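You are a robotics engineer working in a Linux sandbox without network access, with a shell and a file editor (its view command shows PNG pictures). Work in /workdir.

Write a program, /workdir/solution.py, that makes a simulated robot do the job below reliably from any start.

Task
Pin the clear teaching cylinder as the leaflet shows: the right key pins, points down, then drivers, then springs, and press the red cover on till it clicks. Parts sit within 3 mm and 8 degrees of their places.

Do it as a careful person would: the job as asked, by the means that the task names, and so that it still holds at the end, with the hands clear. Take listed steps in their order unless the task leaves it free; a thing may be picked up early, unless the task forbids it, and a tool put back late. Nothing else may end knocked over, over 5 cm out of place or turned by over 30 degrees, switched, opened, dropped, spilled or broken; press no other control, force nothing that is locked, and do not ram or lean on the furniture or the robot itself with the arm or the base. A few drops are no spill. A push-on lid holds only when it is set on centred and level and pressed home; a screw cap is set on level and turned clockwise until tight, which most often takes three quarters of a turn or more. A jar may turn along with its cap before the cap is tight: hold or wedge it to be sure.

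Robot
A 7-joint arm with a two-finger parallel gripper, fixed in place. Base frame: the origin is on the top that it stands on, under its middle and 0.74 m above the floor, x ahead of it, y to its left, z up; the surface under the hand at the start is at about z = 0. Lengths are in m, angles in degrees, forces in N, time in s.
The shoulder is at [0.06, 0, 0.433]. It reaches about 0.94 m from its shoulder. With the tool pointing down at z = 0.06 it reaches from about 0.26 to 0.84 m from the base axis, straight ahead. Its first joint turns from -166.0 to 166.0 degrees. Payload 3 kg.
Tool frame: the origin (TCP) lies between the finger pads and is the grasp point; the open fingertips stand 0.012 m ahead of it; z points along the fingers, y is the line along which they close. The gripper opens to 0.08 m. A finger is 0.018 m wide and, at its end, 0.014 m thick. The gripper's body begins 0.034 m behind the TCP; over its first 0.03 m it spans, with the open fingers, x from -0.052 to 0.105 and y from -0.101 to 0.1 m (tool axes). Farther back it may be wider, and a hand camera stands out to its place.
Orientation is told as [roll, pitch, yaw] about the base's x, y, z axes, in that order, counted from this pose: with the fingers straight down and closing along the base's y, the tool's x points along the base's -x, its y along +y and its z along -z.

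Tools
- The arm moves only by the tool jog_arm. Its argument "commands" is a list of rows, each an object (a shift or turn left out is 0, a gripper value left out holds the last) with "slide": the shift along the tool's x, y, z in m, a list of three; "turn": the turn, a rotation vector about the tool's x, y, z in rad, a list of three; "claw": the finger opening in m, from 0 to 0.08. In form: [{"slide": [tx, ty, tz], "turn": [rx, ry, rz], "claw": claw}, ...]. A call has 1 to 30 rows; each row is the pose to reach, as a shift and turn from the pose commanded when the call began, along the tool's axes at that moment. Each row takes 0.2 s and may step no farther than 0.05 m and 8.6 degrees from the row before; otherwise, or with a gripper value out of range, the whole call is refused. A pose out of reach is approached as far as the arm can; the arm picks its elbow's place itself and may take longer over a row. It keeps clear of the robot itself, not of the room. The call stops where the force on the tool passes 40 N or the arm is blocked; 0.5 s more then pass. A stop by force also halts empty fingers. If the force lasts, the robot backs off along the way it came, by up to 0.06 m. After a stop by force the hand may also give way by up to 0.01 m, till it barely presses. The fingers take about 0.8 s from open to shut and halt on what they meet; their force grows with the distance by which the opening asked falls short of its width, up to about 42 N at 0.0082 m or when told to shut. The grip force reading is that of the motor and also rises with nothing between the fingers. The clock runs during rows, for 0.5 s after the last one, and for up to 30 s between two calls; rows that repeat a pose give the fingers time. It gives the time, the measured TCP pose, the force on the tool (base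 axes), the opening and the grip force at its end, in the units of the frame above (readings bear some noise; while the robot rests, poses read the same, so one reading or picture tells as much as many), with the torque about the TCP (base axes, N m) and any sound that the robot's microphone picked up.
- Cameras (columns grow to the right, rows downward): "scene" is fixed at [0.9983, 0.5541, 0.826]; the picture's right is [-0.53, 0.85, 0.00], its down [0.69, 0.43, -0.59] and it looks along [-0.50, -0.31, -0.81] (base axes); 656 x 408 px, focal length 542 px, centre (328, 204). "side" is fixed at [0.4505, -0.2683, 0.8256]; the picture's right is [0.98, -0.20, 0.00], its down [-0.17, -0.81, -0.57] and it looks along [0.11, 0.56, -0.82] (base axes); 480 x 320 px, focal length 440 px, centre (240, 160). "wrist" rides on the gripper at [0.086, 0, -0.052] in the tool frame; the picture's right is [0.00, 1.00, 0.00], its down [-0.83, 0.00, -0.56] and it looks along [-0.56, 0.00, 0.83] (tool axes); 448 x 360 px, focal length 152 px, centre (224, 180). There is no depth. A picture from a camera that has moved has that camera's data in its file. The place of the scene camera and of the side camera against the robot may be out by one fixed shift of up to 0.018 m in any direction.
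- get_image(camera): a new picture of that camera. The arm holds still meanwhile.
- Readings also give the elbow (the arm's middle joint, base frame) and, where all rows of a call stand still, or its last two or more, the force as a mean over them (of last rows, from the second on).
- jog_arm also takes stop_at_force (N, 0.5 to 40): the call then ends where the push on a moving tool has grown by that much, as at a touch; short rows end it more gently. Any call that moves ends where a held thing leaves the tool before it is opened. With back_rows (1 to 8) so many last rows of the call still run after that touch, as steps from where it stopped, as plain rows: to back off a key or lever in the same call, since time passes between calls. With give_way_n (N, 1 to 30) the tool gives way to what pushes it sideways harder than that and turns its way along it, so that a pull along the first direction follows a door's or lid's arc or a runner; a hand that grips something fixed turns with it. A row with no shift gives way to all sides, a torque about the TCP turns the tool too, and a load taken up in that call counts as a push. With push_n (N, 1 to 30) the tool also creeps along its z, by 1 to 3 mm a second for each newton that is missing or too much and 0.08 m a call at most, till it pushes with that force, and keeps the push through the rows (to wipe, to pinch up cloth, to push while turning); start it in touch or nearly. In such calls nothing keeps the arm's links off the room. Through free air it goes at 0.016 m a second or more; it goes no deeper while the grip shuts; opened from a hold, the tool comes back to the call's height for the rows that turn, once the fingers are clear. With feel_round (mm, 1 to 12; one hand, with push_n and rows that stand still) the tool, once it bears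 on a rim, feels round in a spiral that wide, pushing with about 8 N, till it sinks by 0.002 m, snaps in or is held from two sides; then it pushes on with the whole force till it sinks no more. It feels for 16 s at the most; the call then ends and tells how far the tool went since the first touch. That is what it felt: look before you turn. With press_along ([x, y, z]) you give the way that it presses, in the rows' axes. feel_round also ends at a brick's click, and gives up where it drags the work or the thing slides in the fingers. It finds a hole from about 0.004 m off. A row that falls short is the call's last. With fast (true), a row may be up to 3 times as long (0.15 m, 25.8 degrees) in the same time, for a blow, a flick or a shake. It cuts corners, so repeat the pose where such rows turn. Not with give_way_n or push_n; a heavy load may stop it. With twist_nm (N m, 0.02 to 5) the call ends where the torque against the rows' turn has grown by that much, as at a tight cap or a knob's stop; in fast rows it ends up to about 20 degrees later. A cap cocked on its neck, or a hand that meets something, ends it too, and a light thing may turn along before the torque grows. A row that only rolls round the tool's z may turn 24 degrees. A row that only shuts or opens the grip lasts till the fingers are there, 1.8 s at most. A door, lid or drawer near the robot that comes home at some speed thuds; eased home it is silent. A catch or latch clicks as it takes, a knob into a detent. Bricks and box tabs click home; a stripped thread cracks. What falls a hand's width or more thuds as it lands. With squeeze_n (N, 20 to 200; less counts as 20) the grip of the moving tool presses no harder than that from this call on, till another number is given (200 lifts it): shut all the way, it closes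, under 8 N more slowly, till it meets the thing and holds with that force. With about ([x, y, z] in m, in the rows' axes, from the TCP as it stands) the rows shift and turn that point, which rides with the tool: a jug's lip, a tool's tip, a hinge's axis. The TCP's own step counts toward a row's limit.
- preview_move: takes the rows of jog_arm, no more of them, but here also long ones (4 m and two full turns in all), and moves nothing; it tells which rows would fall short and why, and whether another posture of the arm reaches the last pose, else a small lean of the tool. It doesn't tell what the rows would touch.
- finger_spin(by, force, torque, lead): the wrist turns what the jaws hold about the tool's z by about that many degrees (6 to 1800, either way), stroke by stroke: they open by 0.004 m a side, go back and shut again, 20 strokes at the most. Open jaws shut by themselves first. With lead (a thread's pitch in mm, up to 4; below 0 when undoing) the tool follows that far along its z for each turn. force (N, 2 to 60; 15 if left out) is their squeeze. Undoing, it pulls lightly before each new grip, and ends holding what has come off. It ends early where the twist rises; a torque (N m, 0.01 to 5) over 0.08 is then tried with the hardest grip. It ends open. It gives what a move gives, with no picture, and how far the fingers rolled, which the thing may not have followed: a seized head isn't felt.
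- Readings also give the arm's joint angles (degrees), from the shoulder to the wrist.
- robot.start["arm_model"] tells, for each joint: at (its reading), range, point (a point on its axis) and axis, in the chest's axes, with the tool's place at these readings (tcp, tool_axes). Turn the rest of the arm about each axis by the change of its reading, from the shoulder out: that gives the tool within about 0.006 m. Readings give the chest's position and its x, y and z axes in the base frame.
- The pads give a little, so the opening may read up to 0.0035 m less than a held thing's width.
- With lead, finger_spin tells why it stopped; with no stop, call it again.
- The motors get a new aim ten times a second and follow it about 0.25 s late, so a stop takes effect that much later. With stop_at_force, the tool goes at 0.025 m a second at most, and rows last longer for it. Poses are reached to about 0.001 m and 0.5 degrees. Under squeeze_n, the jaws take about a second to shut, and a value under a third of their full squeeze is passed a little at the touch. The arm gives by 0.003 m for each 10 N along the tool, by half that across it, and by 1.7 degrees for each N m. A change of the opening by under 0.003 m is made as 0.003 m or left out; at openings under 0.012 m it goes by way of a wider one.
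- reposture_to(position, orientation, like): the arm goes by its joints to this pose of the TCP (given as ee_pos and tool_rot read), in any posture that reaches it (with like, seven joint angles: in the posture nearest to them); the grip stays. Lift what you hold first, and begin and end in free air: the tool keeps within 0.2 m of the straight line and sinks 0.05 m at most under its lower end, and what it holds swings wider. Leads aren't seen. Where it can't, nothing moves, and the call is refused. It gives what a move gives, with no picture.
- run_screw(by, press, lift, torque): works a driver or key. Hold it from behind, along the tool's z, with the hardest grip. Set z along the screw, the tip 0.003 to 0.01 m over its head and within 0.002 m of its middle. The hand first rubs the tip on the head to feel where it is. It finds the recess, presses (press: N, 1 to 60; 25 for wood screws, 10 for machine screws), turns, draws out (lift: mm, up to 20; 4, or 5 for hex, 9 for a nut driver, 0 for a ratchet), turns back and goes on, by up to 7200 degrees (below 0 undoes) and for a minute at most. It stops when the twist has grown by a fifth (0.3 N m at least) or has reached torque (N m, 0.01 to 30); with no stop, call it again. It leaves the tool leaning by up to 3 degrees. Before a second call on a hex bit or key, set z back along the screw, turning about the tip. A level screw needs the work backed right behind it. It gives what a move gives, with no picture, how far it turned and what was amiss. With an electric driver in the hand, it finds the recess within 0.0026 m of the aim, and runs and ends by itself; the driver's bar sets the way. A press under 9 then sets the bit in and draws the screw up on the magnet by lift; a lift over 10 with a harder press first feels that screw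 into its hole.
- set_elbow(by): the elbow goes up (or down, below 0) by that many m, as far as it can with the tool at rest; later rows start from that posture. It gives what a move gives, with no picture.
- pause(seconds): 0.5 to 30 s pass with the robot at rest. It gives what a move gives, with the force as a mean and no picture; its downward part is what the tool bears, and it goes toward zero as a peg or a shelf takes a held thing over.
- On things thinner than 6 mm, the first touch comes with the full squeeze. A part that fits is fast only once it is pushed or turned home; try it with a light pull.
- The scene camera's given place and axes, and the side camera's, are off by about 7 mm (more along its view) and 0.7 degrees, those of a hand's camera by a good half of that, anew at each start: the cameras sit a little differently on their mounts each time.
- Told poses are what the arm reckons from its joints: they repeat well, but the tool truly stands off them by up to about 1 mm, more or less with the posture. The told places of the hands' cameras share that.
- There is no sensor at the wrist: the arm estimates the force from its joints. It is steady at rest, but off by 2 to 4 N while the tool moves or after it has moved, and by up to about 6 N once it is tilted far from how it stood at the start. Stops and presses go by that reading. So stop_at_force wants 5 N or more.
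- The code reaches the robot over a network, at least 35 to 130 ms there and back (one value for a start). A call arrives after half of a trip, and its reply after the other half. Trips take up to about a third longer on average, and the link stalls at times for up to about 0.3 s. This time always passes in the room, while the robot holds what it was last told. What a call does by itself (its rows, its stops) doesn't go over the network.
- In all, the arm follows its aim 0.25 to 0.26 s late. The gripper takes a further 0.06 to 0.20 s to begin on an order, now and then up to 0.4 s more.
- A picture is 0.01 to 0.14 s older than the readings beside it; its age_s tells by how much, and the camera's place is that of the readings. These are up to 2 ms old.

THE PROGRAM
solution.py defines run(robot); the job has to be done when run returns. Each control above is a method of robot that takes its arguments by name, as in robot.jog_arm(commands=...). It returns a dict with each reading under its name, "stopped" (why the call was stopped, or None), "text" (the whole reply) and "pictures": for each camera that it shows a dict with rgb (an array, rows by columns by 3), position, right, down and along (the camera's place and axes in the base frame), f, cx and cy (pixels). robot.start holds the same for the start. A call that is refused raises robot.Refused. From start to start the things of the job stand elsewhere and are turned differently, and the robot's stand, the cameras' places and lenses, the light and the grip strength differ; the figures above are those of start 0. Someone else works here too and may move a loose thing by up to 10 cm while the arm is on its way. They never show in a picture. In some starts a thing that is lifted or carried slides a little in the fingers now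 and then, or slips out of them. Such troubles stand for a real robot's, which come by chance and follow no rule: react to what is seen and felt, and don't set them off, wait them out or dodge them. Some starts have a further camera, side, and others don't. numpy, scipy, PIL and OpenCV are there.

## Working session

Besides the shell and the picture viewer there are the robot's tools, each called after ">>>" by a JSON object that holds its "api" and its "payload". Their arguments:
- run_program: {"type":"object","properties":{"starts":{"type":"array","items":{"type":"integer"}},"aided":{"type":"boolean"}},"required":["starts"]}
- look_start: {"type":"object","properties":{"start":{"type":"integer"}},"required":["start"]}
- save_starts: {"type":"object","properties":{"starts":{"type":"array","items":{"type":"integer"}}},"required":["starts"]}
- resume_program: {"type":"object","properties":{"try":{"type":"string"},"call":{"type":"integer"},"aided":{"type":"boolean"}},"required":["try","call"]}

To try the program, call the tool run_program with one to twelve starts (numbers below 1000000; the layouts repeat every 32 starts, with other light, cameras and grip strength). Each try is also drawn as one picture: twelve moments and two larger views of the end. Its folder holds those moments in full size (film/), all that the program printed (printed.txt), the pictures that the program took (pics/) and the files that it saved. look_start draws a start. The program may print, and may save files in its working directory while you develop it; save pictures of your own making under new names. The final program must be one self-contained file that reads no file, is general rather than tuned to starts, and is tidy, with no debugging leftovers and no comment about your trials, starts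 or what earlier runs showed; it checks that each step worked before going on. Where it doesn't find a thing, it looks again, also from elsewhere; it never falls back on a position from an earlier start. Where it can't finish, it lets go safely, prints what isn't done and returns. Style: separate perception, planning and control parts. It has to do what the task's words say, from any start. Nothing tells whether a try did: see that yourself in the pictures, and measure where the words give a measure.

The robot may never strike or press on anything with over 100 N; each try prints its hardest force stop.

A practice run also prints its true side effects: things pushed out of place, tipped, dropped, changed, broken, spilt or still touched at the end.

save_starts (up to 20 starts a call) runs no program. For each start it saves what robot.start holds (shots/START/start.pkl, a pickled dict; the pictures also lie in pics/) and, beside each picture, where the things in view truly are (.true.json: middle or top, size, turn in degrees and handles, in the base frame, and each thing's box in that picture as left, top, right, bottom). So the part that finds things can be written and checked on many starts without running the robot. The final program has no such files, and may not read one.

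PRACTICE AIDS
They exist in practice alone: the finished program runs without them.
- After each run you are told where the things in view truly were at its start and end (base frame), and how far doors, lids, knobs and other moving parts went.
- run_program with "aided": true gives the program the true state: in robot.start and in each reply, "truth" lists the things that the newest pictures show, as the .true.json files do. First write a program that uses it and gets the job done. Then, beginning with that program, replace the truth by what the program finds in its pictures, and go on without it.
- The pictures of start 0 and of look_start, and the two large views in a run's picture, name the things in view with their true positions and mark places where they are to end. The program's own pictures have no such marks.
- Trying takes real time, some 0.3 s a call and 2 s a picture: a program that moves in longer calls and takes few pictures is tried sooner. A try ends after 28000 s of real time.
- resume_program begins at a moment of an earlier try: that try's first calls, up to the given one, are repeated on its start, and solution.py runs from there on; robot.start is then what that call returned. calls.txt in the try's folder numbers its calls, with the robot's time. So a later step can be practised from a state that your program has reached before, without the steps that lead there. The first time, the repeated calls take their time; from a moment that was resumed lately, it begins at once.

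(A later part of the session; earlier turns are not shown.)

```bash
cd /workdir && cat src/m_plan.py src/n_plan.py
```

```text
# =============================================================================
# Planning
# =============================================================================

FINGERS_DOWN = np.diag([-1.0, 1.0, -1.0])
FINGER_REACH, FINGER_HALF_WIDTH, FINGER_THICKNESS = 0.012, 0.009, 0.014
CAMERA_PLACE = np.array([0.086, 0.0, -0.052])
CAMERA_AXES = turn("zy", np.radians([90, -34.2]))
FOREARM = np.array([(0, -0.02, 0.064), (0, 0.03, 0.064), (0, 0.08, 0.064),  # balls: back from the wrist, aside, radius
                    (0.07, 0.08, 0.06), (0.14, 0.06, 0.06), (0.21, 0.02, 0.07), (0.28, 0, 0.07), (0.36, 0, 0.11)])
STAND_SIZE = np.array([0.39, 0.41, 0.11])  # the plate that the arm is bolted to
TRAVEL_Z = 0.18                            # a held part clears the cylinder with the TCP this high
APPROACH = 0.035                           # from so far above a grasp the camera takes its last look
HANDY = 0.9                                # a grasp of the cover that costs less is near its middle and upright


@dataclass
class Pose:
    """A pose of the tool.  Pitch above zero raises the camera's side; yaw is not wrapped."""
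    p: np.ndarray
    yaw: float
    pitch: float = 0.0
    roll: float = 0.0

    @property
    def axes(self):
        return turn("xyz", [self.roll, self.pitch, self.yaw]) @ FINGERS_DOWN

    def at(self, local):
        return np.asarray(local) @ self.axes.T + self.p

    def local(self, points):
        return (np.asarray(points) - self.p) @ self.axes

    def moved(self, shift):
        return replace(self, p=self.p + shift)

    def at_height(self, z):
        return replace(self, p=np.array([self.p[0], self.p[1], z]))

    def placing(self, local, point):
        """The pose with these axes that has a point of the tool at a given place."""
        return replace(self, p=point - self.axes @ local)

    def gripping(self, part, gap):
        """A part in the tool's frame, once the fingers have shut on its sides or on its ends."""
        across = np.array([0.0, 1.0, 0.0]) if gap > 2.6 * RADIUS else np.array([1.0, 0.0, 1.0])
        axis = unit((part.axis @ self.axes + 1e-9) * across)
        return replace(part, centre=self.local(part.centre) * [1, 0, 1], axis=axis)

    def carrying(self, solid):
        """Where a solid that is given in the tool's frame is."""
        return Solid(self.at(solid.centre), self.axes @ solid.axes)

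    def relative(self, solid):
        return Solid(self.local(solid.centre), self.axes.T @ solid.axes)

    def towards(self, other, step, angle_step):
        """Evenly spaced poses from here (left out) to another pose."""
        start, end = (np.r_[q.p, q.yaw, q.pitch, q.roll] for q in (self, other))
        way = end - start
        count = int(max(np.linalg.norm(way[:3]) / step, np.linalg.norm(way[3:]) / angle_step)) + 1
        return [Pose(x[:3], *x[3:]) for x in start + way * np.arange(1, count + 1)[:, None] / count]


class Kinematics:
    """The arm's joints, from the model that the robot gives."""

    def __init__(self, start):
        model, chest = start["arm_model"], np.array(start["chest axes"]).T
        origin = np.array(start["chest position"])
        self.zero, self.limits = np.radians(model["at"]), np.radians(model["range"])
        self.points = np.array(model["point"]) @ chest.T + origin
        self.axes = unit(np.array(model["axis"]) @ chest.T)
        self.tcp, self.tool = chest @ model["tcp"] + origin, chest @ np.array(model["tool_axes"]).T

    def bearing(self, point):
        """The direction of a point, seen from the first joint."""
        return np.arctan2(point[1] - self.points[0, 1], point[0] - self.points[0, 0])

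    def unwound(self, pose):
        """The same pose, with its yaw counted so that the last joint lies within its range."""
        middle = self.bearing(pose.p) - self.limits[6].mean()
        return replace(pose, yaw=middle + wrap(pose.yaw - middle))

    def forward(self, joints):
        turns = Rotation.from_rotvec(self.axes * (joints - self.zero)[:, None]).as_matrix()
        rotation, shift, points, axes = np.eye(3), np.zeros(3), [], []
        for point, axis, step in zip(self.points, self.axes, turns):
            points.append(rotation @ point + shift)
            axes.append(rotation @ axis)
            shift, rotation = shift + rotation @ (point - step @ point), rotation @ step
        return rotation @ self.tcp + shift, rotation @ self.tool, np.array(points), np.array(axes)

    def too_far(self, pose):
        """Whether the wrist can't get to a pose even with the arm stretched."""
        shoulder, elbow, wrist = self.points[[1, 3, 5]]
        near, far = (wrist - self.tcp) @ self.tool, pose.local(shoulder)
        needed = np.hypot(np.hypot(*far[:2]) - np.hypot(*near[:2]), far[2] - near[2])
        return needed > np.linalg.norm(elbow - shoulder) + np.linalg.norm(wrist - elbow)

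    def solve(self, pose, spare=0.1):
        """Joint angles for a pose, elbow up and with some turn to spare in the last; None if there are none."""
        if self.too_far(pose):
            return None
        bearing, goal = self.bearing(pose.p), pose.axes
        joints = np.array([bearing, 0.7, 0.0, 2.0, 0.0, 0.5, bearing - pose.yaw])
        low, high = self.limits[:, 0] + 0.05, self.limits[:, 1] - 0.05
        low[3], low[6], high[6] = np.radians(36), low[6] + spare, high[6] - spare
        for _ in range(40):
            joints = np.clip(joints, low, high)
            tcp, tool, points, axes = self.forward(joints)
            error = np.r_[pose.p - tcp, 0.3 * Rotation.from_matrix(goal @ tool.T).as_rotvec()]
            if np.linalg.norm(error) < 3e-4:
                return joints
            jacobian = np.r_[np.cross(axes, tcp - points).T, 0.3 * axes.T] * [1, 1, 0.4, 1, 1, 1, 1]
            step = jacobian.T @ np.linalg.solve(jacobian @ jacobian.T + 1e-4 * np.eye(6), error)
            joints = joints + step * [1, 1, 0.4, 1, 1, 1, 1] * min(1.0, 0.4 / np.abs(step).max())
        return None

    def swivel(self, joints):
        """How far the elbow has swung from its highest place."""
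        shoulder, elbow, wrist = self.forward(joints)[2][[1, 3, 5]]
        line = unit(wrist - shoulder)
        out = unit(np.cross(line, np.cross(elbow - shoulder, line)))
        return np.arcsin(out @ unit(np.cross(UP, line)))

    def links(self, joints):
        """Balls (centres, radii) that hold the wrist and the forearm."""
        _, _, points, axes = self.forward(joints)
        return points[4] + FOREARM[:, :2] @ [-axes[4], axes[5]], FOREARM[:, 2]


def box_surface(low, high, spacing):
    """Points on the faces of a box."""
    counts = np.ceil((np.array(high) - low) / spacing).astype(int) + 1
    cells = np.indices(counts).reshape(3, -1).T
    cells = cells[((cells == 0) | (cells == counts - 1)).any(1)]
    return low + cells / (counts - 1) * (np.array(high) - low)


HAND_BODY = np.concatenate([box_surface(*box) for box in (
    ((-0.020, -0.102, -0.050), (0.020, 0.102, -0.034), 0.010),  # palm
    ((-0.032, -0.104, -0.125), (0.032, 0.104, -0.050), 0.018),
    ((-0.053, -0.017, -0.083), (-0.025, 0.017, -0.045), 0.010),  # block on its back
    ((0.070, -0.015, -0.084), (0.106, 0.015, -0.047), 0.010),   # camera
    ((0.030, -0.010, -0.095), (0.070, 0.010, -0.065), 0.015),
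    ((-0.075, -0.075, -0.150), (0.050, 0.050, -0.105), 0.025),  # wrist
    ((-0.050, -0.050, -0.270), (0.050, 0.050, -0.150), 0.025))])
FINGER = np.concatenate([
    box_surface((-FINGER_HALF_WIDTH, 0, -0.009), (FINGER_HALF_WIDTH, FINGER_THICKNESS, FINGER_REACH), 0.004),
    box_surface((-0.010, 0.010, -0.019), (0.010, 0.021, -0.009), 0.006),
    box_surface((-0.011, 0.012, -0.034), (0.011, 0.027, -0.019), 0.008)])


def finger_points(gap):
    finger = FINGER + [0, gap / 2, 0]
    return np.r_[finger, finger * [1, -1, 1]]


class Obstacles:
    """Boxes, and round bars along a box's x axis, that the arm has to keep off."""

    def __init__(self):
        self.centres, self.axes, self.halves = np.zeros((0, 3)), np.zeros((0, 3, 3)), np.zeros((0, 3))
        self.is_round = np.zeros(0, bool)

    def add(self, centre, axes, size, is_round=False):
        self.centres, self.axes = np.r_[self.centres, [centre]], np.r_[self.axes, [axes]]
        self.halves, self.is_round = np.r_[self.halves, [np.array(size) / 2]], np.r_[self.is_round, is_round]

    def add_bar(self, centre, axes, length, radius):
        self.add(centre, axes, [length, 2 * radius, 2 * radius], is_round=True)

    def add_block(self, place, size, height):
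        self.add(place.at([0, 0, height / 2]), place.axes, [size[0], size[1], height])

    def distances(self, points, which=slice(None)):
        """For each point, how far off the nearest obstacle is (below zero inside one)."""
        local, bars = np.abs((points - self.centres[which, None]) @ self.axes[which]), self.is_round[which]
        local[bars, :, 1], local[bars, :, 2] = np.hypot(local[bars, :, 1], local[bars, :, 2]), 0.0
        local -= self.halves[which, None]
        distance = np.linalg.norm(np.maximum(local, 0), axis=2) + np.minimum(local.max(2), 0)
        return distance.min(0, initial=1.0)

    def clearance(self, points, enough=0.025):
        """The least distance of the points from the obstacles, if it is under `enough`."""
        low, high = points.min(0), points.max(0)
        extents = (np.abs(self.axes) @ self.halves[..., None])[..., 0]
        near = (np.abs(self.centres - (low + high) / 2) < extents + (high - low) / 2 + enough).all(1)
        return min(self.distances(points, near).min(), enough)


def obstacles_on(bench, without=None):
    """All that the arm may meet, but for the one thing that it goes for."""
    boxes, cylinder = Obstacles(), bench.cylinder
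    boxes.add([0.5, 0, -0.1], np.eye(3), [4, 4, 0.2])
    boxes.add_block(Flat(-0.03, 0.04, 0.0), STAND_SIZE, STAND_SIZE[2])
    boxes.add_block(cylinder, OUTLINE + 0.002, TOP_Z)
    boxes.add_bar(cylinder.at(BARREL_CENTRE), cylinder.axes, BARREL_LENGTH, BARREL_RADIUS)
    boxes.add_bar(cylinder.at(BOW_CENTRE), turn("z", cylinder.yaw + np.pi / 2), 0.010, BOW_RADIUS + 0.001)
    for place, size in bench.boards:
        boxes.add_block(place, size, BOARD_Z)
    back = cylinder.local(leaflet_corners(bench.leaflet))[:, 1].max() + 0.03 if bench.leaflet else 0.38
    boxes.add(cylinder.at([0, back + 0.5, 0]), cylinder.axes, [4, 1, 4])  # the wall behind the leaflet
    if bench.leaflet:
        axes = bench.leaflet.axes @ turn("x", -LEAFLET_LEAN)
        middle = leaflet_corners(bench.leaflet).mean(0) + 0.06 * axes[:, 1]
        boxes.add(middle, axes, [LEAFLET_SIZE[0] + 0.01, 0.124, LEAFLET_SIZE[1] + 0.01])
    if bench.cover and bench.cover is not without:
        boxes.add(bench.cover.centre, bench.cover.axes, COVER_SIZE + [0.002, 0.002, 0])
    for part in bench.parts:
        if part is not without and (part.kind != "spring" or part.score > 0.3):
            boxes.add_bar(part.centre, part.axes[:, ::-1], part.length, RADIUS)
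    return boxes


def tips_below(pitch):
    """How far the fingers' lowest corner lies under the TCP."""
    return FINGER_REACH * np.cos(pitch) + FINGER_HALF_WIDTH * abs(np.sin(pitch))


def lowest_corner(pose):
    return np.array([-np.sign(pose.pitch) * FINGER_HALF_WIDTH, 0.0, FINGER_REACH])


@dataclass
class Option:
    """A pose to work in, with the fingers' opening on the way there."""
    pose: Pose
    gap: float
    cost: float
    part: Part = None
    is_pinch: bool = False  # good for moving the part, not for putting it in

    def following(self, part):
        """The same grasp for the part as it is seen now, a little off the place planned for."""
        before, after = (np.arctan2(p.axis[1], p.axis[0]) for p in (self.part, part))
        swing = wrap(after - before, np.pi) if part.lies else 0.0
        place = part.centre + turn("z", swing) @ (self.pose.p - self.part.centre)
        return replace(self, pose=replace(self.pose, p=place, yaw=self.pose.yaw + swing), part=part)


class Planner:
    """Chooses poses and ways that the arm can reach without touching anything."""

    def __init__(self, kinematics, bench, without=None):
        self.kinematics, self.bench = kinematics, bench
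        self.obstacles = obstacles_on(bench, without)

    def body_room(self, pose):
        return self.obstacles.clearance(pose.at(HAND_BODY))

    def finger_room(self, pose, gap):
        return self.obstacles.clearance(pose.at(finger_points(gap)))

    def reaches(self, pose, spare=0.1):
        joints = self.kinematics.solve(pose, spare)
        if joints is None:
            return False
        centres, radii = self.kinematics.links(joints)
        return bool((self.obstacles.distances(centres) > radii).all())

    def is_free(self, pose):
        return self.body_room(pose) > 0.015 and self.finger_room(pose, 0.08) > 0.02 and self.reaches(pose)

    def in_sight(self, pose, part):
        """Whether nothing stands between the camera and a part, just before it is taken."""
        camera = pose.moved(APPROACH * UP).at(CAMERA_PLACE)
        ray = part.centre + np.linspace(0.15, 1, 12)[:, None] * (camera - part.centre)
        return self.obstacles.distances(ray).min() > 0.006

    def viewpoint(self, point, yaw, height):
        """A free pose with the camera straight above a point, near a yaw and a height; or None."""
        choices = sorted(itertools.product((0, 0.03, 0.06, 0.10), np.radians(np.arange(-150, 181, 30))),
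                         key=lambda choice: 15 * choice[0] + abs(choice[1]))
        poses = (self.kinematics.unwound(Pose(UP, yaw + swing).placing(CAMERA_PLACE, point).at_height(height + rise))
                 for rise, swing in choices)
        return next((pose for pose in poses if self.is_free(pose)), None)

    def cheapest(self, options, count=1):
        """The best of the options that are in reach from above, with tight room counted in."""
        rated = []
        for option in sorted(options, key=lambda o: o.cost):
            if len(rated) >= count and option.cost > rated[count - 1].cost:
                break
            pose = option.pose
            fingers = self.finger_room(pose, option.gap)
            if fingers < 0.0008 or self.body_room(pose) < 0.002:
                continue
            way_up = pose.towards(pose.at_height(max(TRAVEL_Z, pose.p[2])), 0.03, 1.0)
            body = min(self.body_room(above) for above in [pose] + way_up)
            if body > 0.002 and self.reaches(pose) and self.reaches(way_up[-1]):
                tightness = 4 * max(0.0, 1 - body / 0.018) ** 2 + 3 * max(0.0, 1 - fingers / 0.0028) ** 2
                blind = 0.0 if option.part is None or self.in_sight(pose, option.part) else 2.0
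                rated = sorted(rated + [replace(option, cost=option.cost + tightness + blind)], key=lambda o: o.cost)
        return rated[:count]

    def option(self, pose, gap, cost, part=None):
        """A pose as an option, dearer where the last joint is far from the middle of its range."""
        pose = self.kinematics.unwound(pose)
        wound = (self.kinematics.bearing(pose.p) - pose.yaw + 0.5) / np.pi
        return Option(pose, gap, cost + 0.2 * wound ** 2, part)

    def best(self, options):
        return next(iter(self.cheapest(options)), None)

    def standing_grasps(self, part):
        """Ways to take an upright part by its upper end."""
        lowest = max(part.head[2] - 0.014, part.foot[2] + 0.0095)
        options = []
        for yaw, pitch, gap, rise in itertools.product(
                np.radians(np.arange(0, 360, 7.5)), np.radians([0, -7, 7, -15, 15, -25, 25, 35]),
                (0.028, 0.021), (0.0, 0.004)):
            pose = Pose(part.centre, yaw, pitch).placing([0, 0, 0.004], part.centre)
            options.append(self.option(pose.at_height(lowest + rise + tips_below(pitch)), gap,
                                       2.5 * abs(pitch) + 100 * (0.028 - gap) + 100 * rise, part))
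        return options

    def lying_grasps(self, part):
        """Ways to take a lying part at a slant, so that a quarter turn of the hand stands it up."""
        ends = [part] if part.kind in KEY_PINS else [part, part.reversed()]
        options = []
        for end, pitch, gap, stick_out in itertools.product(
                ends, np.radians([45, 37, 30, 22, -15, -22, -28]), (0.028, 0.021), (0.007, 0.005)):
            toward_head = np.arctan2(end.axis[1], end.axis[0])
            upright = pitch - np.sign(pitch) * np.pi / 2
            stick_out += (end.length - LENGTH["driver"]) / 2
            point = end.foot + (tips_below(upright) + stick_out) * end.axis
            height = part.centre[2] - RADIUS + 0.002 + tips_below(pitch)
            pose = Pose(point, toward_head + (0.0 if pitch > 0 else np.pi), pitch).at_height(height)
            options.append(self.option(pose, gap, abs(upright) + 100 * (0.028 - gap) - 50 * stick_out, end))
        return options

    def grasp(self, part, index):
        """The best way to take a part from which it can go into a chamber; None if there is none."""
        options = self.cheapest(self.standing_grasps(part), 3) if part.stands else self.cheapest(self.lying_grasps(part), 12)
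        for option in options:
            mouth = self.over_chamber(index, option.pose.gripping(option.part, 2 * RADIUS), option.pose)
            if mouth and self.route(option.pose, mouth):
                return option
        return None

    def pinch(self, part):
        """The best way to get hold of a part at all, from any side; None if there is none."""
        options, top = [], part.centre[2] + part.half_height
        point = part.centre + (part.length / 2 - RADIUS) * part.axis[2] * part.axis
        for yaw, pitch in itertools.product(np.radians(np.arange(0, 360, 7.5)),
                                            np.radians([0, -8, 8, -16, 16, -24, 24, -33, 33, 39, 43, 47, 52])):
            pose = Pose(UP, np.arctan2(part.axis[1], part.axis[0]) + yaw, pitch)
            pose = pose.placing([-FINGER_HALF_WIDTH * np.sin(2 * pitch), 0, FINGER_REACH], point)
            skew = np.arcsin(min(abs(part.axis @ pose.axes[:, 1]), 1.0))  # it turns square as the fingers shut
            width = 2 * RADIUS * np.cos(skew) + part.length * np.sin(skew)
            for offset, play, depth in itertools.product((0, -0.005, 0.005), (0.010, 0.005), (0.012, 0.010, 0.008)):
                cost = abs(pitch) + 2 * np.sin(2 * skew) + 40 * width + 150 * abs(offset) - 100 * play - 400 * depth
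                shifted = pose.moved(offset * heading(pose.yaw)).at_height(top - depth + tips_below(pitch))
                options.append(self.option(shifted, width + play, cost, part))
        best = self.best(options)
        return best and replace(best, is_pinch=True)

    def lay_down(self, held, near):
        """The pose that lays a held part down in the open, and the part as it will lie; or None."""
        pitch = min(np.radians(np.arange(-30, 51, 5)),
                    key=lambda pitch: abs(Pose(UP, 0.0, pitch).axes[2] @ held.axis) + 0.3 * abs(pitch))
        points = np.r_[held.solid.at(held.corners()), finger_points(0.05)]
        spots = self.bench.cylinder.at(grid(np.arange(-0.3, 0.31, 0.03), np.arange(-0.18, 0.07, 0.03), [0.04]))
        room = np.min([self.obstacles.distances(spots + side) for side in 0.035 * CIRCLE[::3]], 0)
        spots = spots[np.argsort(0.02 * np.linalg.norm(spots - near.p, axis=1) - room)]
        cost, plan = np.inf, None
        for spot, swing in itertools.product(spots[:20], np.radians([0, -45, 45, -90, 90, -135, 135, 180])):
            pose = self.kinematics.unwound(Pose(UP, near.yaw + swing, pitch).placing(held.centre, spot))
            pose = pose.moved((0.0005 - pose.at(points)[:, 2].min()) * UP)
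            if self.body_room(pose) > 0.003 and self.reaches(pose) and self.route(near, pose):
                axis = unit(pose.axes @ held.axis * [1, 1, 0])
                part = replace(held, centre=np.r_[spot[:2], RADIUS], axis=axis, is_doubtful=False)
                grasp = self.grasp(part, 2)
                if (grasp.cost if grasp else 99) < cost:
                    cost, plan = grasp.cost if grasp else 99, (pose, part)
                if cost < 0.8:
                    break
        return plan

    def cover_grasp(self, cover):
        """How to take the cover by its long sides; None if there is no way."""
        options = []
        for side, along, pitch, gap in itertools.product(
                (0, np.pi), (0, -0.012, 0.012, -0.035, 0.035), np.radians([0, -10, 10, -20, 20, 30]), (0.048, 0.040)):
            point = cover.at([along, 0, 0])
            pose = Pose(UP, cover.flat.yaw + side, pitch).placing([0, 0, 0.008], point)
            cost = 40 * abs(along) + 2 * abs(pitch) + 3 * pitch ** 2 + 40 * (0.048 - gap)
            options.append(self.option(pose.at_height(point[2] - 0.004 + tips_below(pitch)), gap, cost))
        return self.best(options)

    def cover_touches(self, cover):
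        """Poses with a corner of the shut fingers on the cover's top."""
        outward, options = self.kinematics.bearing(cover.centre), []
        middle = cover.at([0, 0, COVER_SIZE[2] / 2]) - 0.008 * heading(outward)
        for swing, along, lean, way in itertools.product(
                np.radians([0, -25, 25, -50, 50]), (0, -0.02, 0.02), np.radians([10, 16, 20, 24, 28, 35]), (-1, 1)):
            pose = Pose(UP, outward + swing + np.pi * (way > 0), way * lean)
            options.append(self.option(pose.placing(lowest_corner(pose), middle + along * cover.axes[:, 0]),
                                       0.0, 30 * abs(along) + abs(swing) + lean))
        return [option.pose for option in self.cheapest(options, 6)]

    def cover_drag(self, cover, grasp):
        """The first and the last pose of a stroke after which the cover has a better grasp; or None."""
        if grasp and grasp.cost < HANDY:
            return None
        to_beat = grasp.cost - 0.3 if grasp else np.inf
        outward, touches = self.kinematics.bearing(cover.centre), self.cover_touches(cover)
        top = cover.at(box_surface([-1, -1, 0] * COVER_SIZE / 2, COVER_SIZE / 2, 0.006))
        stroke = None
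        for length, swing in itertools.product((0.045, 0.07, 0.025), np.radians([0, -30, 30, -60, 60, -90, 90])):
            shift = -length * heading(outward + swing)
            if any(self.obstacles.clearance(top + share * shift) < 0.005 for share in (0.4, 0.8, 1.2)):
                continue
            for touch, share in itertools.product(touches, (0.1, 0.5, 1.0)):
                corner = lowest_corner(touch)
                end = replace(touch, pitch=share * touch.pitch).placing(corner, touch.at(corner) + shift)
                if all(self.body_room(pose) > 0.004 and self.reaches(pose) for pose in touch.towards(end, 0.025, 1.0)):
                    after = self.cover_grasp(cover.moved(0.8 * shift))
                    cost = after.cost if after else 20 - length * np.cos(swing)
                    if cost < to_beat:
                        to_beat, stroke = cost, (touch, end)
                    break
            if to_beat < HANDY and stroke:
                break
        return stroke

    def over_top(self, held, near):
        """The pose that has the held cover (in the tool's frame) seated on the cylinder; or None."""
        cylinder, poses = self.bench.cylinder, []
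        for side in (0, np.pi):
            roll, pitch, yaw = Rotation.from_matrix(
                turn("z", cylinder.yaw + side) @ held.axes.T @ FINGERS_DOWN).as_euler("xyz")
            pose = Pose(UP, yaw, pitch, roll).placing(held.centre, cylinder.at([0, 0, COVER_SEAT_Z]))
            poses.append(self.kinematics.unwound(pose))
        return min(filter(self.reaches, poses), key=lambda pose: abs(pose.yaw - near.yaw), default=None)

    def fingertips_at(self, point):
        """The upright pose with the fingertips at a point, closing across the row of chambers."""
        poses = (Pose(point + FINGER_REACH * UP, self.bench.cylinder.yaw + side) for side in (0, np.pi))
        return min((self.option(pose, 0.0, 0.0) for pose in poses), key=lambda option: option.cost).pose

    def over_chamber(self, index, held, near):
        """The pose that stands a held part (in the tool's frame) upright on a chamber's mouth."""
        cylinder, options = self.bench.cylinder, []
        pitch = np.arctan2(held.axis[0], -held.axis[2])
        for side, swing in itertools.product((-1, 1), np.radians([0, -20, 20, -40, 40, -60, 60])):
            pose = Pose(UP, cylinder.yaw + side * np.pi / 2 + swing, pitch)
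            option = self.option(pose.placing(held.foot, cylinder.at(chamber(index))), 0.024, abs(swing))
            options.append(replace(option, cost=option.cost + 0.1 * abs(option.pose.yaw - near.yaw)))
        best = self.best(options)
        return best and best.pose

    def route(self, start, goal, load=finger_points(0.03)):
        """Poses to pass in free air, from above one pose to above another; None if no way is found."""
        start, goal = (pose.at_height(max(TRAVEL_Z, pose.p[2])) for pose in (start, goal))
        halfway = Pose((start.p + goal.p) / 2, (start.yaw + goal.yaw) / 2, (start.pitch + goal.pitch) / 2)
        detours = [[], [halfway.moved(0.05 * heading(self.kinematics.bearing(halfway.p)))]]
        for height in (0.23, 0.30):
            up, down = start.at_height(max(height, start.p[2])), goal.at_height(max(height, goal.p[2]))
            central = replace(halfway, p=self.bench.cylinder.at([0, -0.04, height]))
            detours += [[up, down], [central], [replace(start, p=central.p), replace(goal, p=central.p)]]
        for detour in detours:
            stops = [start] + detour + [goal]
            way = [pose for a, b in zip(stops, stops[1:]) for pose in a.towards(b, 0.03, np.radians(15))]
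            if all(self.obstacles.clearance(pose.at(np.r_[HAND_BODY, load])) > 0.008 and self.reaches(pose, -0.1)
                   for pose in way[:-1]):
                return stops
        return None
```

```bash
cd /workdir && cat src/p_arm.py src/q_job.py
```

```text
# =============================================================================
# Control
# =============================================================================

class Arm:
    """Moves the tool by absolute poses and takes pictures."""

    def __init__(self, robot):
        self.robot, self.reading = robot, robot.start
        self.kinematics = Kinematics(robot.start)
        self.mount = np.zeros(6)
        self.has_clicked = False

    @property
    def pose(self):
        roll, pitch, yaw = np.radians(self.reading["tool_rot"])
        return self.kinematics.unwound(Pose(np.array(self.reading["ee_pos"]), yaw, pitch, roll))

    @property
    def gap(self):
        return self.reading["finger_gap"]

    def follow(self, poses, claw=None, **options):
        """Go through poses, one in each row.  False if the arm was stopped."""
        start = self.pose
        rows = [{"slide": start.local(pose.p).tolist(),
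                 "turn": Rotation.from_matrix(start.axes.T @ pose.axes).as_rotvec().tolist(),
                 **({} if claw is None else {"claw": claw})} for pose in poses]
        self.reading = self.robot.jog_arm(commands=rows, **options)
        self.has_clicked |= bool(re.search(r"heard:.*(snap|click)", self.reading["text"]))
        return not self.reading["stopped"]

    def move(self, *goals, step=0.04, **options):
        """Go from pose to pose in straight lines.  False if the arm didn't get there."""
        poses = [self.pose]
        for goal in goals:
            poses += poses[-1].towards(goal, step, np.radians(7.5)) + [goal]
        del poses[0]
        while poses:
            turned = np.cumsum([0] + [abs(b.yaw - a.yaw) + abs(b.pitch - a.pitch) for a, b in zip(poses, poses[1:30])])
            count = np.searchsorted(turned, np.radians(100))
            if not self.follow(poses[:count], **options) or np.linalg.norm(self.pose.p - poses[count - 1].p) > 0.006:
                return False
            del poses[:count]
            if poses:
                self.raise_elbow()
        return True

    def raise_elbow(self):
        """Turning the hand swings the elbow out, toward the wall at times; this puts it back."""
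        if abs(self.kinematics.swivel(np.radians(self.reading["joint angles"]))) > np.radians(18):
            self.reading = self.robot.set_elbow(by=0.15)

    def lower(self, goal, force=5, step=0.0015):
        """Go straight down to a pose, gently.  False if the tool met something before."""
        return self.move(goal.at_height(self.pose.p[2] - 0.0005), goal, step=step, stop_at_force=force)

    def bear_down(self, poses, push, **options):
        """Go through poses while pushing straight down."""
        return self.follow(poses, push_n=push, press_along=(self.pose.axes.T @ -UP).tolist(), **options)

    def feel_round(self, width, push):
        self.bear_down([self.pose] * 3, push, feel_round=width)

    def grip(self, claw, **options):
        self.follow([self.pose], claw, **options)

    def shoot(self):
        """A picture from the hand, with the pose and the opening that go with it."""
        return self.robot.get_image(camera="wrist")["pictures"]["wrist"], self.pose, self.gap

    def look(self):
        return hand_view(*self.shoot(), self.mount)

    def look_from_room(self):
        """New views from the fixed cameras."""
        cameras = [name for name in ("scene", "side") if name in self.robot.start["pictures"]]
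        return [View(self.robot.get_image(camera=name)["pictures"][name]) for name in cameras]


class GaveUp(Exception):
    """The job can't go on; the text says why."""


class Job:
    """The steps of the leaflet, each checked and, if need be, tried again."""

    def __init__(self, robot):
        self.arm = Arm(robot)
        self.bench = None
        self.steps = [(kind, n % 5) for n, kind in enumerate(KEY_PINS + ("driver",) * 5 + ("spring",) * 5)]
        self.surveys = 0
        self.taken_from = None  # the grasp of what is in the fingers
        self.home = None        # where the part of the present step was first taken from

    def planner(self, without=None):
        return Planner(self.arm.kinematics, self.bench, without)

    def rise(self):
        return self.arm.move(self.arm.pose.at_height(max(TRAVEL_Z, self.arm.pose.p[2])))

    def travel(self, goal, claw=None, **load):
        """Go up, across and down to a pose.  False if the arm didn't get there."""
        way = self.planner().route(self.arm.pose, goal, **load)
        if way is None or (self.arm.pose.p[2] < TRAVEL_Z - 0.005 and not self.rise()):
            return False
        if not self.arm.move(*way[1:], claw=claw):
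            return False
        self.arm.raise_elbow()
        return goal.p[2] > TRAVEL_Z - 0.001 or self.arm.move(goal)

    # ---- Finding things ----

    def find_cylinder(self):
        """Find the cylinder from the room, then calibrate the hand camera on it."""
        arm = self.arm
        arm.move(arm.pose.at_height(max(0.31, arm.pose.p[2])))
        room = [View(arm.robot.start["pictures"]["scene"])]
        for _ in range(3):
            places = [found for view in room for found in search_cylinder(view, view.on_level(view.centre, 0.05), 0.4, 2)]
            for _, place in sorted(places, key=lambda found: -found[0])[:2]:
                shots = self.circle_cylinder(place, room)
                if shots:
                    return shots
            arm.move(arm.kinematics.unwound(Pose(0.35 * heading(arm.kinematics.bearing(arm.pose.p)) + 0.45 * UP, arm.pose.yaw)))
            room = arm.look_from_room()
        raise GaveUp("the cylinder was not found")

    def circle_cylinder(self, place, room):
        """Pictures of the cylinder from four sides; None if it isn't at that place."""
        arm, bearing = self.arm, self.arm.kinematics.bearing(place.at([0, 0, 0]))
        if not arm.move(arm.kinematics.unwound(Pose(place.at([0, 0, 0.30]), bearing))):
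            return None
        overview = arm.shoot()
        score, place = search_cylinder(hand_view(*overview, arm.mount), [place.x, place.y], 0.12)[0]
        if score < 0.15:
            return None
        shots = []
        for swing in np.radians([-90, 0, 90, 180]):
            arm.move(arm.kinematics.unwound(Pose(place.at([0, 0, 0.20]), bearing + swing)))
            arm.raise_elbow()
            shots.append(arm.shoot())
        fit = calibrate(shots, place)
        if fit is None:
            arm.move(arm.pose.at_height(0.31))
            return None
        arm.mount, place = fit
        views = [hand_view(*shot, arm.mount) for shot in shots + [overview]]
        self.bench = Bench(place, find_leaflet(views + room[:1], [place.x, place.y]))
        return shots

    def tour(self):
        """Pictures from points all round the cylinder; each tour takes other points."""
        cylinder, kinematics, shots = self.bench.cylinder, self.arm.kinematics, []
        spread, twist = ((1.0, 0.0), (1.4, 0.5), (0.75, -1.0), (1.2, -0.5))[self.surveys % 4]
        self.surveys += 1
        for angle in np.radians(np.arange(0, 360, 45)) + twist:
            point = cylinder.at([0.22 * spread * np.cos(angle), 0.13 * spread * np.sin(angle) - 0.045, 0])
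            bearing = kinematics.bearing(point)
            pose = self.planner().viewpoint(point - 0.03 * heading(bearing + twist), bearing + twist, 0.20)
            if pose and self.travel(pose, claw=0.08):
                shots.append(self.arm.shoot())
        return shots

    def survey(self, shots):
        """Bring the bench up to date from pictures taken all over it."""
        bench = self.bench
        centre, bench.cover = [bench.cylinder.x, bench.cylinder.y], None
        views = [hide_fixtures(hand_view(*shot, self.arm.mount), bench) for shot in shots]
        if not views:
            raise GaveUp("the arm can't get to where it sees the table")
        trays, strips = find_holders(views, bench.cylinder)
        bench.trays, bench.strips = max(trays, bench.trays, key=len), max(strips, bench.strips, key=len)
        bench.cover = search_cover(views, centre, 0.48, COVER_SIZE[2] / 2)
        parts = find_parts([hide_fixtures(view, bench) for view in views], bench, centre, 0.46)
        springs = sorted((part for part in parts if part.kind == "spring"), key=lambda part: -part.score)
        wanted = sum(kind == "spring" for kind, _ in self.steps)
        bench.parts = [part for part in parts if part.kind != "spring"] + springs[:wanted]

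    def prepare(self):
        shots = self.find_cylinder() + self.tour()
        self.arm.mount, self.bench.cylinder = calibrate(shots, self.bench.cylinder) or (self.arm.mount, self.bench.cylinder)
        self.survey(shots)

    def check_cylinder(self, view):
        """Bring the cylinder's place up to date from a view of its top."""
        cylinder = self.bench.cylinder
        if (view.origin - cylinder.at([0, 0, TOP_Z]))[2] < 0.05:
            return
        fit = fit_cylinder(view, cylinder, 0.008)
        if fit is None:
            fit = fit_cylinder(view, search_cylinder(view, [cylinder.x, cylinder.y], 0.12)[0][1], 0.004)
        if fit:
            self.bench.cylinder = min((fit[0], fit[0].reversed()), key=lambda p: abs(wrap(p.yaw - cylinder.yaw)))

    # ---- Pins and springs ----

    def candidates(self, kind):
        """The listed parts that may be of that kind, the likeliest first."""
        kinds = ("driver", "yellow") if kind == "driver" else (kind,)
        parts = [part for part in self.bench.parts if part.kind in kinds]
        parts.sort(key=lambda part: -part.yellowness if kind == "yellow" else -part.score)
        return parts[:1] if kind in KEY_PINS else parts

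    def is_ready(self, part):
        """Whether a part can go in as it is.  A key pin that fell may stand on its flat end."""
        if part.stands:
            return part.kind not in KEY_PINS or self.home is None or np.linalg.norm(part.centre - self.home) < 0.004
        return part.lies and not part.is_doubtful

    def choose(self, kind, index):
        """The grasp of a part of that kind, and the part as it is listed; None if there is none."""
        parts = self.candidates(kind)
        grasps = ((self.planner(part).grasp(part, index), part) for part in parts if self.is_ready(part))
        pinches = ((self.planner(part).pinch(part), part) for part in parts)
        return next((choice for choice in itertools.chain(grasps, pinches) if choice[0]), None)

    def approach(self, option, listed):
        """Look at a part from above and from near its grasp.  The grasp made exact, or None."""
        planner, part, views = self.planner(listed), option.part, []
        above = planner.viewpoint(part.centre, option.pose.yaw, 0.16)
        if above and self.travel(above, claw=option.gap):
            views.append(self.arm.look())
        if not self.travel(option.pose.moved(APPROACH * UP), claw=option.gap):
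            return None
        if planner.in_sight(option.pose, part) or not views:
            views.append(self.arm.look())
        seen = refit_part(views, part, self.bench)
        self.bench.parts.remove(listed)
        if seen is None:
            return None
        exact = option.following(seen)
        is_as_planned = abs(seen.axis @ part.axis) > 0.95 if option.is_pinch else (
            seen.axis @ part.axis > 0.98 and self.is_ready(seen))
        if (not is_as_planned or np.linalg.norm(seen.centre - part.centre) > 0.004
                or planner.finger_room(exact.pose, exact.gap) < 0.0):
            self.bench.parts.append(seen)
            return None
        return exact

    def holds(self, width):
        return -0.0035 < self.arm.gap - width < 0.0015

    def lift(self):
        """Draw what is held out of its place, and up.  False if it was lost."""
        return self.arm.move(self.arm.pose.moved(0.015 * UP), self.arm.pose.at_height(TRAVEL_Z))

    def release(self, gap):
        self.arm.grip(gap)
        self.taken_from = None
        self.rise()

    def pick(self, option):
        """Take a part and lift it.  The part in the tool's frame, or None."""
        arm = self.arm
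        if self.home is None:
            self.home = option.part.centre
        self.taken_from = option
        if arm.lower(option.pose, force=8, step=0.004) or arm.pose.p[2] < option.pose.p[2] + 0.002:
            arm.grip(0.0, squeeze_n=25 if option.part.stands else 35)
            held = arm.pose.gripping(option.part, arm.gap)
            if (arm.gap > RADIUS if option.is_pinch else self.holds(2 * RADIUS)) and self.lift():
                return held
        return None

    def lay_down(self, held):
        """Lay a held part on the open table, where it can be seen and taken well."""
        plan = self.planner().lay_down(held, self.arm.pose)
        if plan and self.travel(plan[0].moved(APPROACH * UP)):
            self.arm.lower(plan[0], force=6, step=0.003)
            self.release(self.arm.gap + 0.008)
            self.bench.parts.append(plan[1])
            return True
        return False

    def insert(self, held, index):
        """Carry a held part to a chamber and let it in.  False if it didn't get there."""
        arm = self.arm
        mouth = self.planner().over_chamber(index, held, arm.pose)
        if mouth is None or not self.travel(mouth.at_height(TRAVEL_Z)):
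            return False
        for attempt in range(4):
            self.check_cylinder(arm.look())
            if not self.holds(2 * RADIUS):
                return False
            mouth = mouth.placing(held.foot, self.bench.cylinder.at(chamber(index)))
            inside = mouth.at_height(TOP_Z + tips_below(mouth.pitch) + 0.0015)
            arm.lower(mouth.moved(0.003 * UP), force=7, step=0.004)
            if not arm.lower(inside) and self.holds(2 * RADIUS):
                arm.feel_round(4 + attempt, 6)
            miss = arm.pose.p - inside.p
            if miss[2] < 0.002 and np.hypot(*miss[:2]) < 0.006 and self.holds(2 * RADIUS):
                self.release(0.021)
                return True
            self.rise()
        return False

    def is_in(self, kind, index):
        """Whether a part is seen in its chamber, from where the hand is or else from the front."""
        for attempt in range(2):
            front = attempt and self.planner().over_chamber(index, Part(kind, 0.01 * UP, -UP), self.arm.pose)
            if not attempt or (front and self.travel(front.at_height(TRAVEL_Z - 0.02), claw=0.03)):
                view = self.arm.look()
                self.check_cylinder(view)
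                if shows_in_chamber(view, kind, index, self.bench.cylinder):
                    return True
        return False

    def let_go(self):
        """Put what is in the fingers back where it came from, and lift the hand."""
        arm, option, self.taken_from = self.arm, self.taken_from, None
        if option and arm.gap > 0.008 and arm.pose.p[2] > option.pose.p[2] + 0.003:
            if self.travel(option.pose.moved(APPROACH * UP)):
                arm.lower(option.pose, step=0.003)
        if option:
            arm.grip(max(option.gap, arm.gap + 0.006))
        self.rise()

    def clear_top(self, kind):
        """Feel along the cylinder's top for a part that came to rest there.  True if there was one."""
        arm, cylinder = self.arm, self.bench.cylinder
        for index in range(5):
            pose = self.planner().fingertips_at(cylinder.at(chamber(index, TOP_Z + 0.002)))
            if not (arm.move(pose, claw=0.07, stop_at_force=10) if index else self.travel(pose, claw=0.07)):
                break
            arm.grip(0.0, squeeze_n=25)
            if arm.gap > RADIUS:
                part = Part(kind, cylinder.at(chamber(index, TOP_Z + RADIUS)), cylinder.axes[:, 0], score=1.0)
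                held = arm.pose.gripping(part, arm.gap)
                if self.lift():
                    self.lay_down(held)
                return True
            arm.grip(0.07)
        return False

    def all_on_table(self, kind):
        """Whether as many parts of a kind are in sight as are still to go in."""
        sure = [part for part in self.candidates(kind) if kind != "spring" or part.score > 0.3]
        return len(sure) >= sum(step[0] == kind for step in self.steps)

    def fill(self, kind, index):
        """Get one part into a chamber."""
        self.home = None
        for _ in range(20):
            choice, let_in = self.choose(kind, index), False
            if choice:
                option = self.approach(*choice)
                if option is None:
                    continue
                held = self.pick(option)
                if held and option.is_pinch and self.lay_down(held):
                    continue
                let_in = held and not option.is_pinch and self.insert(held, index)
                if let_in and self.is_in(kind, index):
                    return
                self.let_go()
            self.survey(self.tour())
            if self.home is not None and not self.all_on_table(kind):
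                if self.is_in(kind, index) or (not self.clear_top(kind) and let_in):
                    return
        raise GaveUp(f"no {kind} could be put into chamber {index + 1}")

    # ---- The cover ----

    def find_cover(self):
        """Look for the cover on the cylinder, else all over the table."""
        cylinder = self.bench.cylinder
        seat = Solid(cylinder.at([0, 0, COVER_SEAT_Z]), cylinder.axes)
        if self.travel(self.planner().fingertips_at(seat.centre).at_height(0.20), claw=0.08):
            view = self.arm.look()
            guess = refit_cover(view, seat) or search_cover([view], seat.centre, 0.16, COVER_SEAT_Z + 0.004)
            self.bench.cover = guess and refit_cover(view, guess)
        if self.bench.cover is None:
            self.survey(self.tour())

    def approach_cover(self, pose, gap):
        """Look at the cover from above a pose that was planned for it.  The pose made exact, or None."""
        planned = self.bench.cover
        if not self.travel(pose.moved(APPROACH * UP), claw=gap):
            return None
        seen = self.bench.cover = refit_cover(self.arm.look(), planned)
        if seen is None or np.abs(seen.at(COVER_CORNERS) - planned.at(COVER_CORNERS)).max() > 0.006:
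            return None
        swing = wrap(seen.flat.yaw - planned.flat.yaw)
        return replace(pose, p=seen.centre + turn("z", swing) @ (pose.p - planned.centre), yaw=pose.yaw + swing)

    def drag_cover(self, start, end):
        """Draw the cover over the table with the fingertips, to where it can be taken."""
        arm, touch = self.arm, self.approach_cover(start, 0.0)
        if touch:
            arm.lower(touch.moved(0.002 * UP), force=8, step=0.004)
            arm.bear_down([arm.pose] * 8, 8)
            arm.bear_down(arm.pose.towards(end.moved(arm.pose.p - start.p), 0.004, np.radians(2)), 8)
            arm.move(arm.pose.moved(APPROACH * UP))
            self.bench.cover = search_cover([arm.look()], arm.pose.p, 0.12, COVER_SIZE[2] / 2)

    def take_cover(self, option):
        """Pick the cover up.  Its place in the tool's frame, or None."""
        arm, pose = self.arm, self.approach_cover(option.pose, option.gap)
        if pose is None:
            return None
        cover, self.bench.cover = self.bench.cover, None
        arm.lower(pose, force=8, step=0.004)
        arm.grip(0.0, squeeze_n=200)
        held, self.taken_from = arm.pose.relative(cover), replace(option, pose=pose)
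        return held if self.holds(COVER_SIZE[1]) and self.lift() else None

    def see_held_cover(self, held, view):
        """The cover in the tool's frame, as it may have slid or tipped in the fingers."""
        guess = self.arm.pose.carrying(held)
        seen = fit_cover([view], guess, IN_HAND) or fit_cover([view], guess, ANYHOW)
        return self.arm.pose.relative(seen) if seen else held

    def seat_cover(self, held):
        """Carry the held cover to the cylinder, slip it over the top and let go of it there."""
        arm = self.arm
        load = np.r_[finger_points(COVER_SIZE[1]), held.at(box_surface(-COVER_SIZE / 2, COVER_SIZE / 2, 0.011))]
        for attempt in range(6):
            seat, aside = self.planner().over_top(held, arm.pose), -0.055 * self.bench.cylinder.axes[:, 1]
            if seat is None or not self.travel(seat.moved(aside).at_height(TRAVEL_Z), load=load):
                return
            view = arm.look()
            held = self.see_held_cover(held, view)
            view.hide(arm.pose.carrying(held).at(COVER_CORNERS * [1.02, 1.1, 1.2]))
            self.check_cylinder(view)
            seat = self.planner().over_top(held, arm.pose)
            if seat is None or not self.holds(COVER_SIZE[1]) or not arm.move(seat.at_height(TRAVEL_Z)):
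                return
            arm.lower(seat.moved(0.011 * UP), force=8, step=0.004)
            arm.lower(seat, force=6, step=0.001)
            for feel in (False, True):
                if feel:
                    arm.feel_round(3 + attempt, 8)
                if not self.holds(COVER_SIZE[1]):
                    return
                held = self.see_held_cover(held, arm.look())
                if arm.has_clicked or is_down(arm.pose.carrying(held), self.bench.cylinder):
                    self.release(0.046)
                    return

    def press_cover(self):
        """Press on the seated cover, harder each time, till it clicks."""
        arm = self.arm
        for along, forces in ((0.0, (15, 25, 33, 40)), (-0.035, (25, 35)), (0.035, (25, 35))):
            rest = self.planner().fingertips_at(self.bench.cover.at([along, 0, COVER_SIZE[2] / 2]))
            if arm.has_clicked or not self.travel(rest.moved(0.008 * UP), claw=0.0):
                break
            for force in forces:
                arm.lower(rest.moved(-0.016 * UP), force=force, step=0.001)
                arm.move(rest.moved(0.004 * UP))
                if arm.has_clicked:
                    break
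        self.bench.cover = None

    def move_cover(self, may_drag):
        """Take the cover to the cylinder or, where it is awkward to take, a bit nearer."""
        cover = self.bench.cover
        planner = self.planner(cover)
        grasp = planner.cover_grasp(cover)
        stroke = planner.cover_drag(cover, grasp) if may_drag or not grasp else None
        if stroke:
            self.drag_cover(*stroke)
        elif grasp:
            held = self.take_cover(grasp)
            if held:
                self.seat_cover(held)
        else:
            self.bench.cover = None
        self.let_go()

    def put_cover_on(self):
        """Do what the cover's place calls for, till it has clicked and is seen to be on."""
        self.arm.has_clicked, presses = False, 0
        for attempt in range(20):
            cover, cylinder = self.bench.cover, self.bench.cylinder
            if cover is None:
                self.find_cover()
            elif self.arm.has_clicked and cover.centre[2] > TOP_Z - 0.01:
                return
            elif not is_down(cover, cylinder):
                self.arm.has_clicked = False
                self.move_cover(may_drag=attempt < 5 and cover.centre[2] < BOARD_Z)
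            elif presses < 2:
                presses += 1
                self.press_cover()
            else:
                raise GaveUp("the cover is on but did not click")
        raise GaveUp("the cover could not be put on")

    def work(self):
        self.prepare()
        while self.steps:
            self.fill(*self.steps[0])
            del self.steps[0]
        self.put_cover_on()

    def stand_clear(self):
        self.let_go()
        self.arm.move(self.arm.pose.at_height(max(0.25, self.arm.pose.p[2])))


def run(robot):
    job = Job(robot)
    try:
        job.work()
        print("Done: the key pins, drivers and springs are in, and the cover has clicked.")
    except (GaveUp, robot.Refused) as reason:
        left = [f"{kind} in chamber {index + 1}" for kind, index in job.steps] + ["the cover"]
        print(f"Stopped: {reason}. Not done: {', '.join(left)}.")
    finally:
        job.stand_clear()
```

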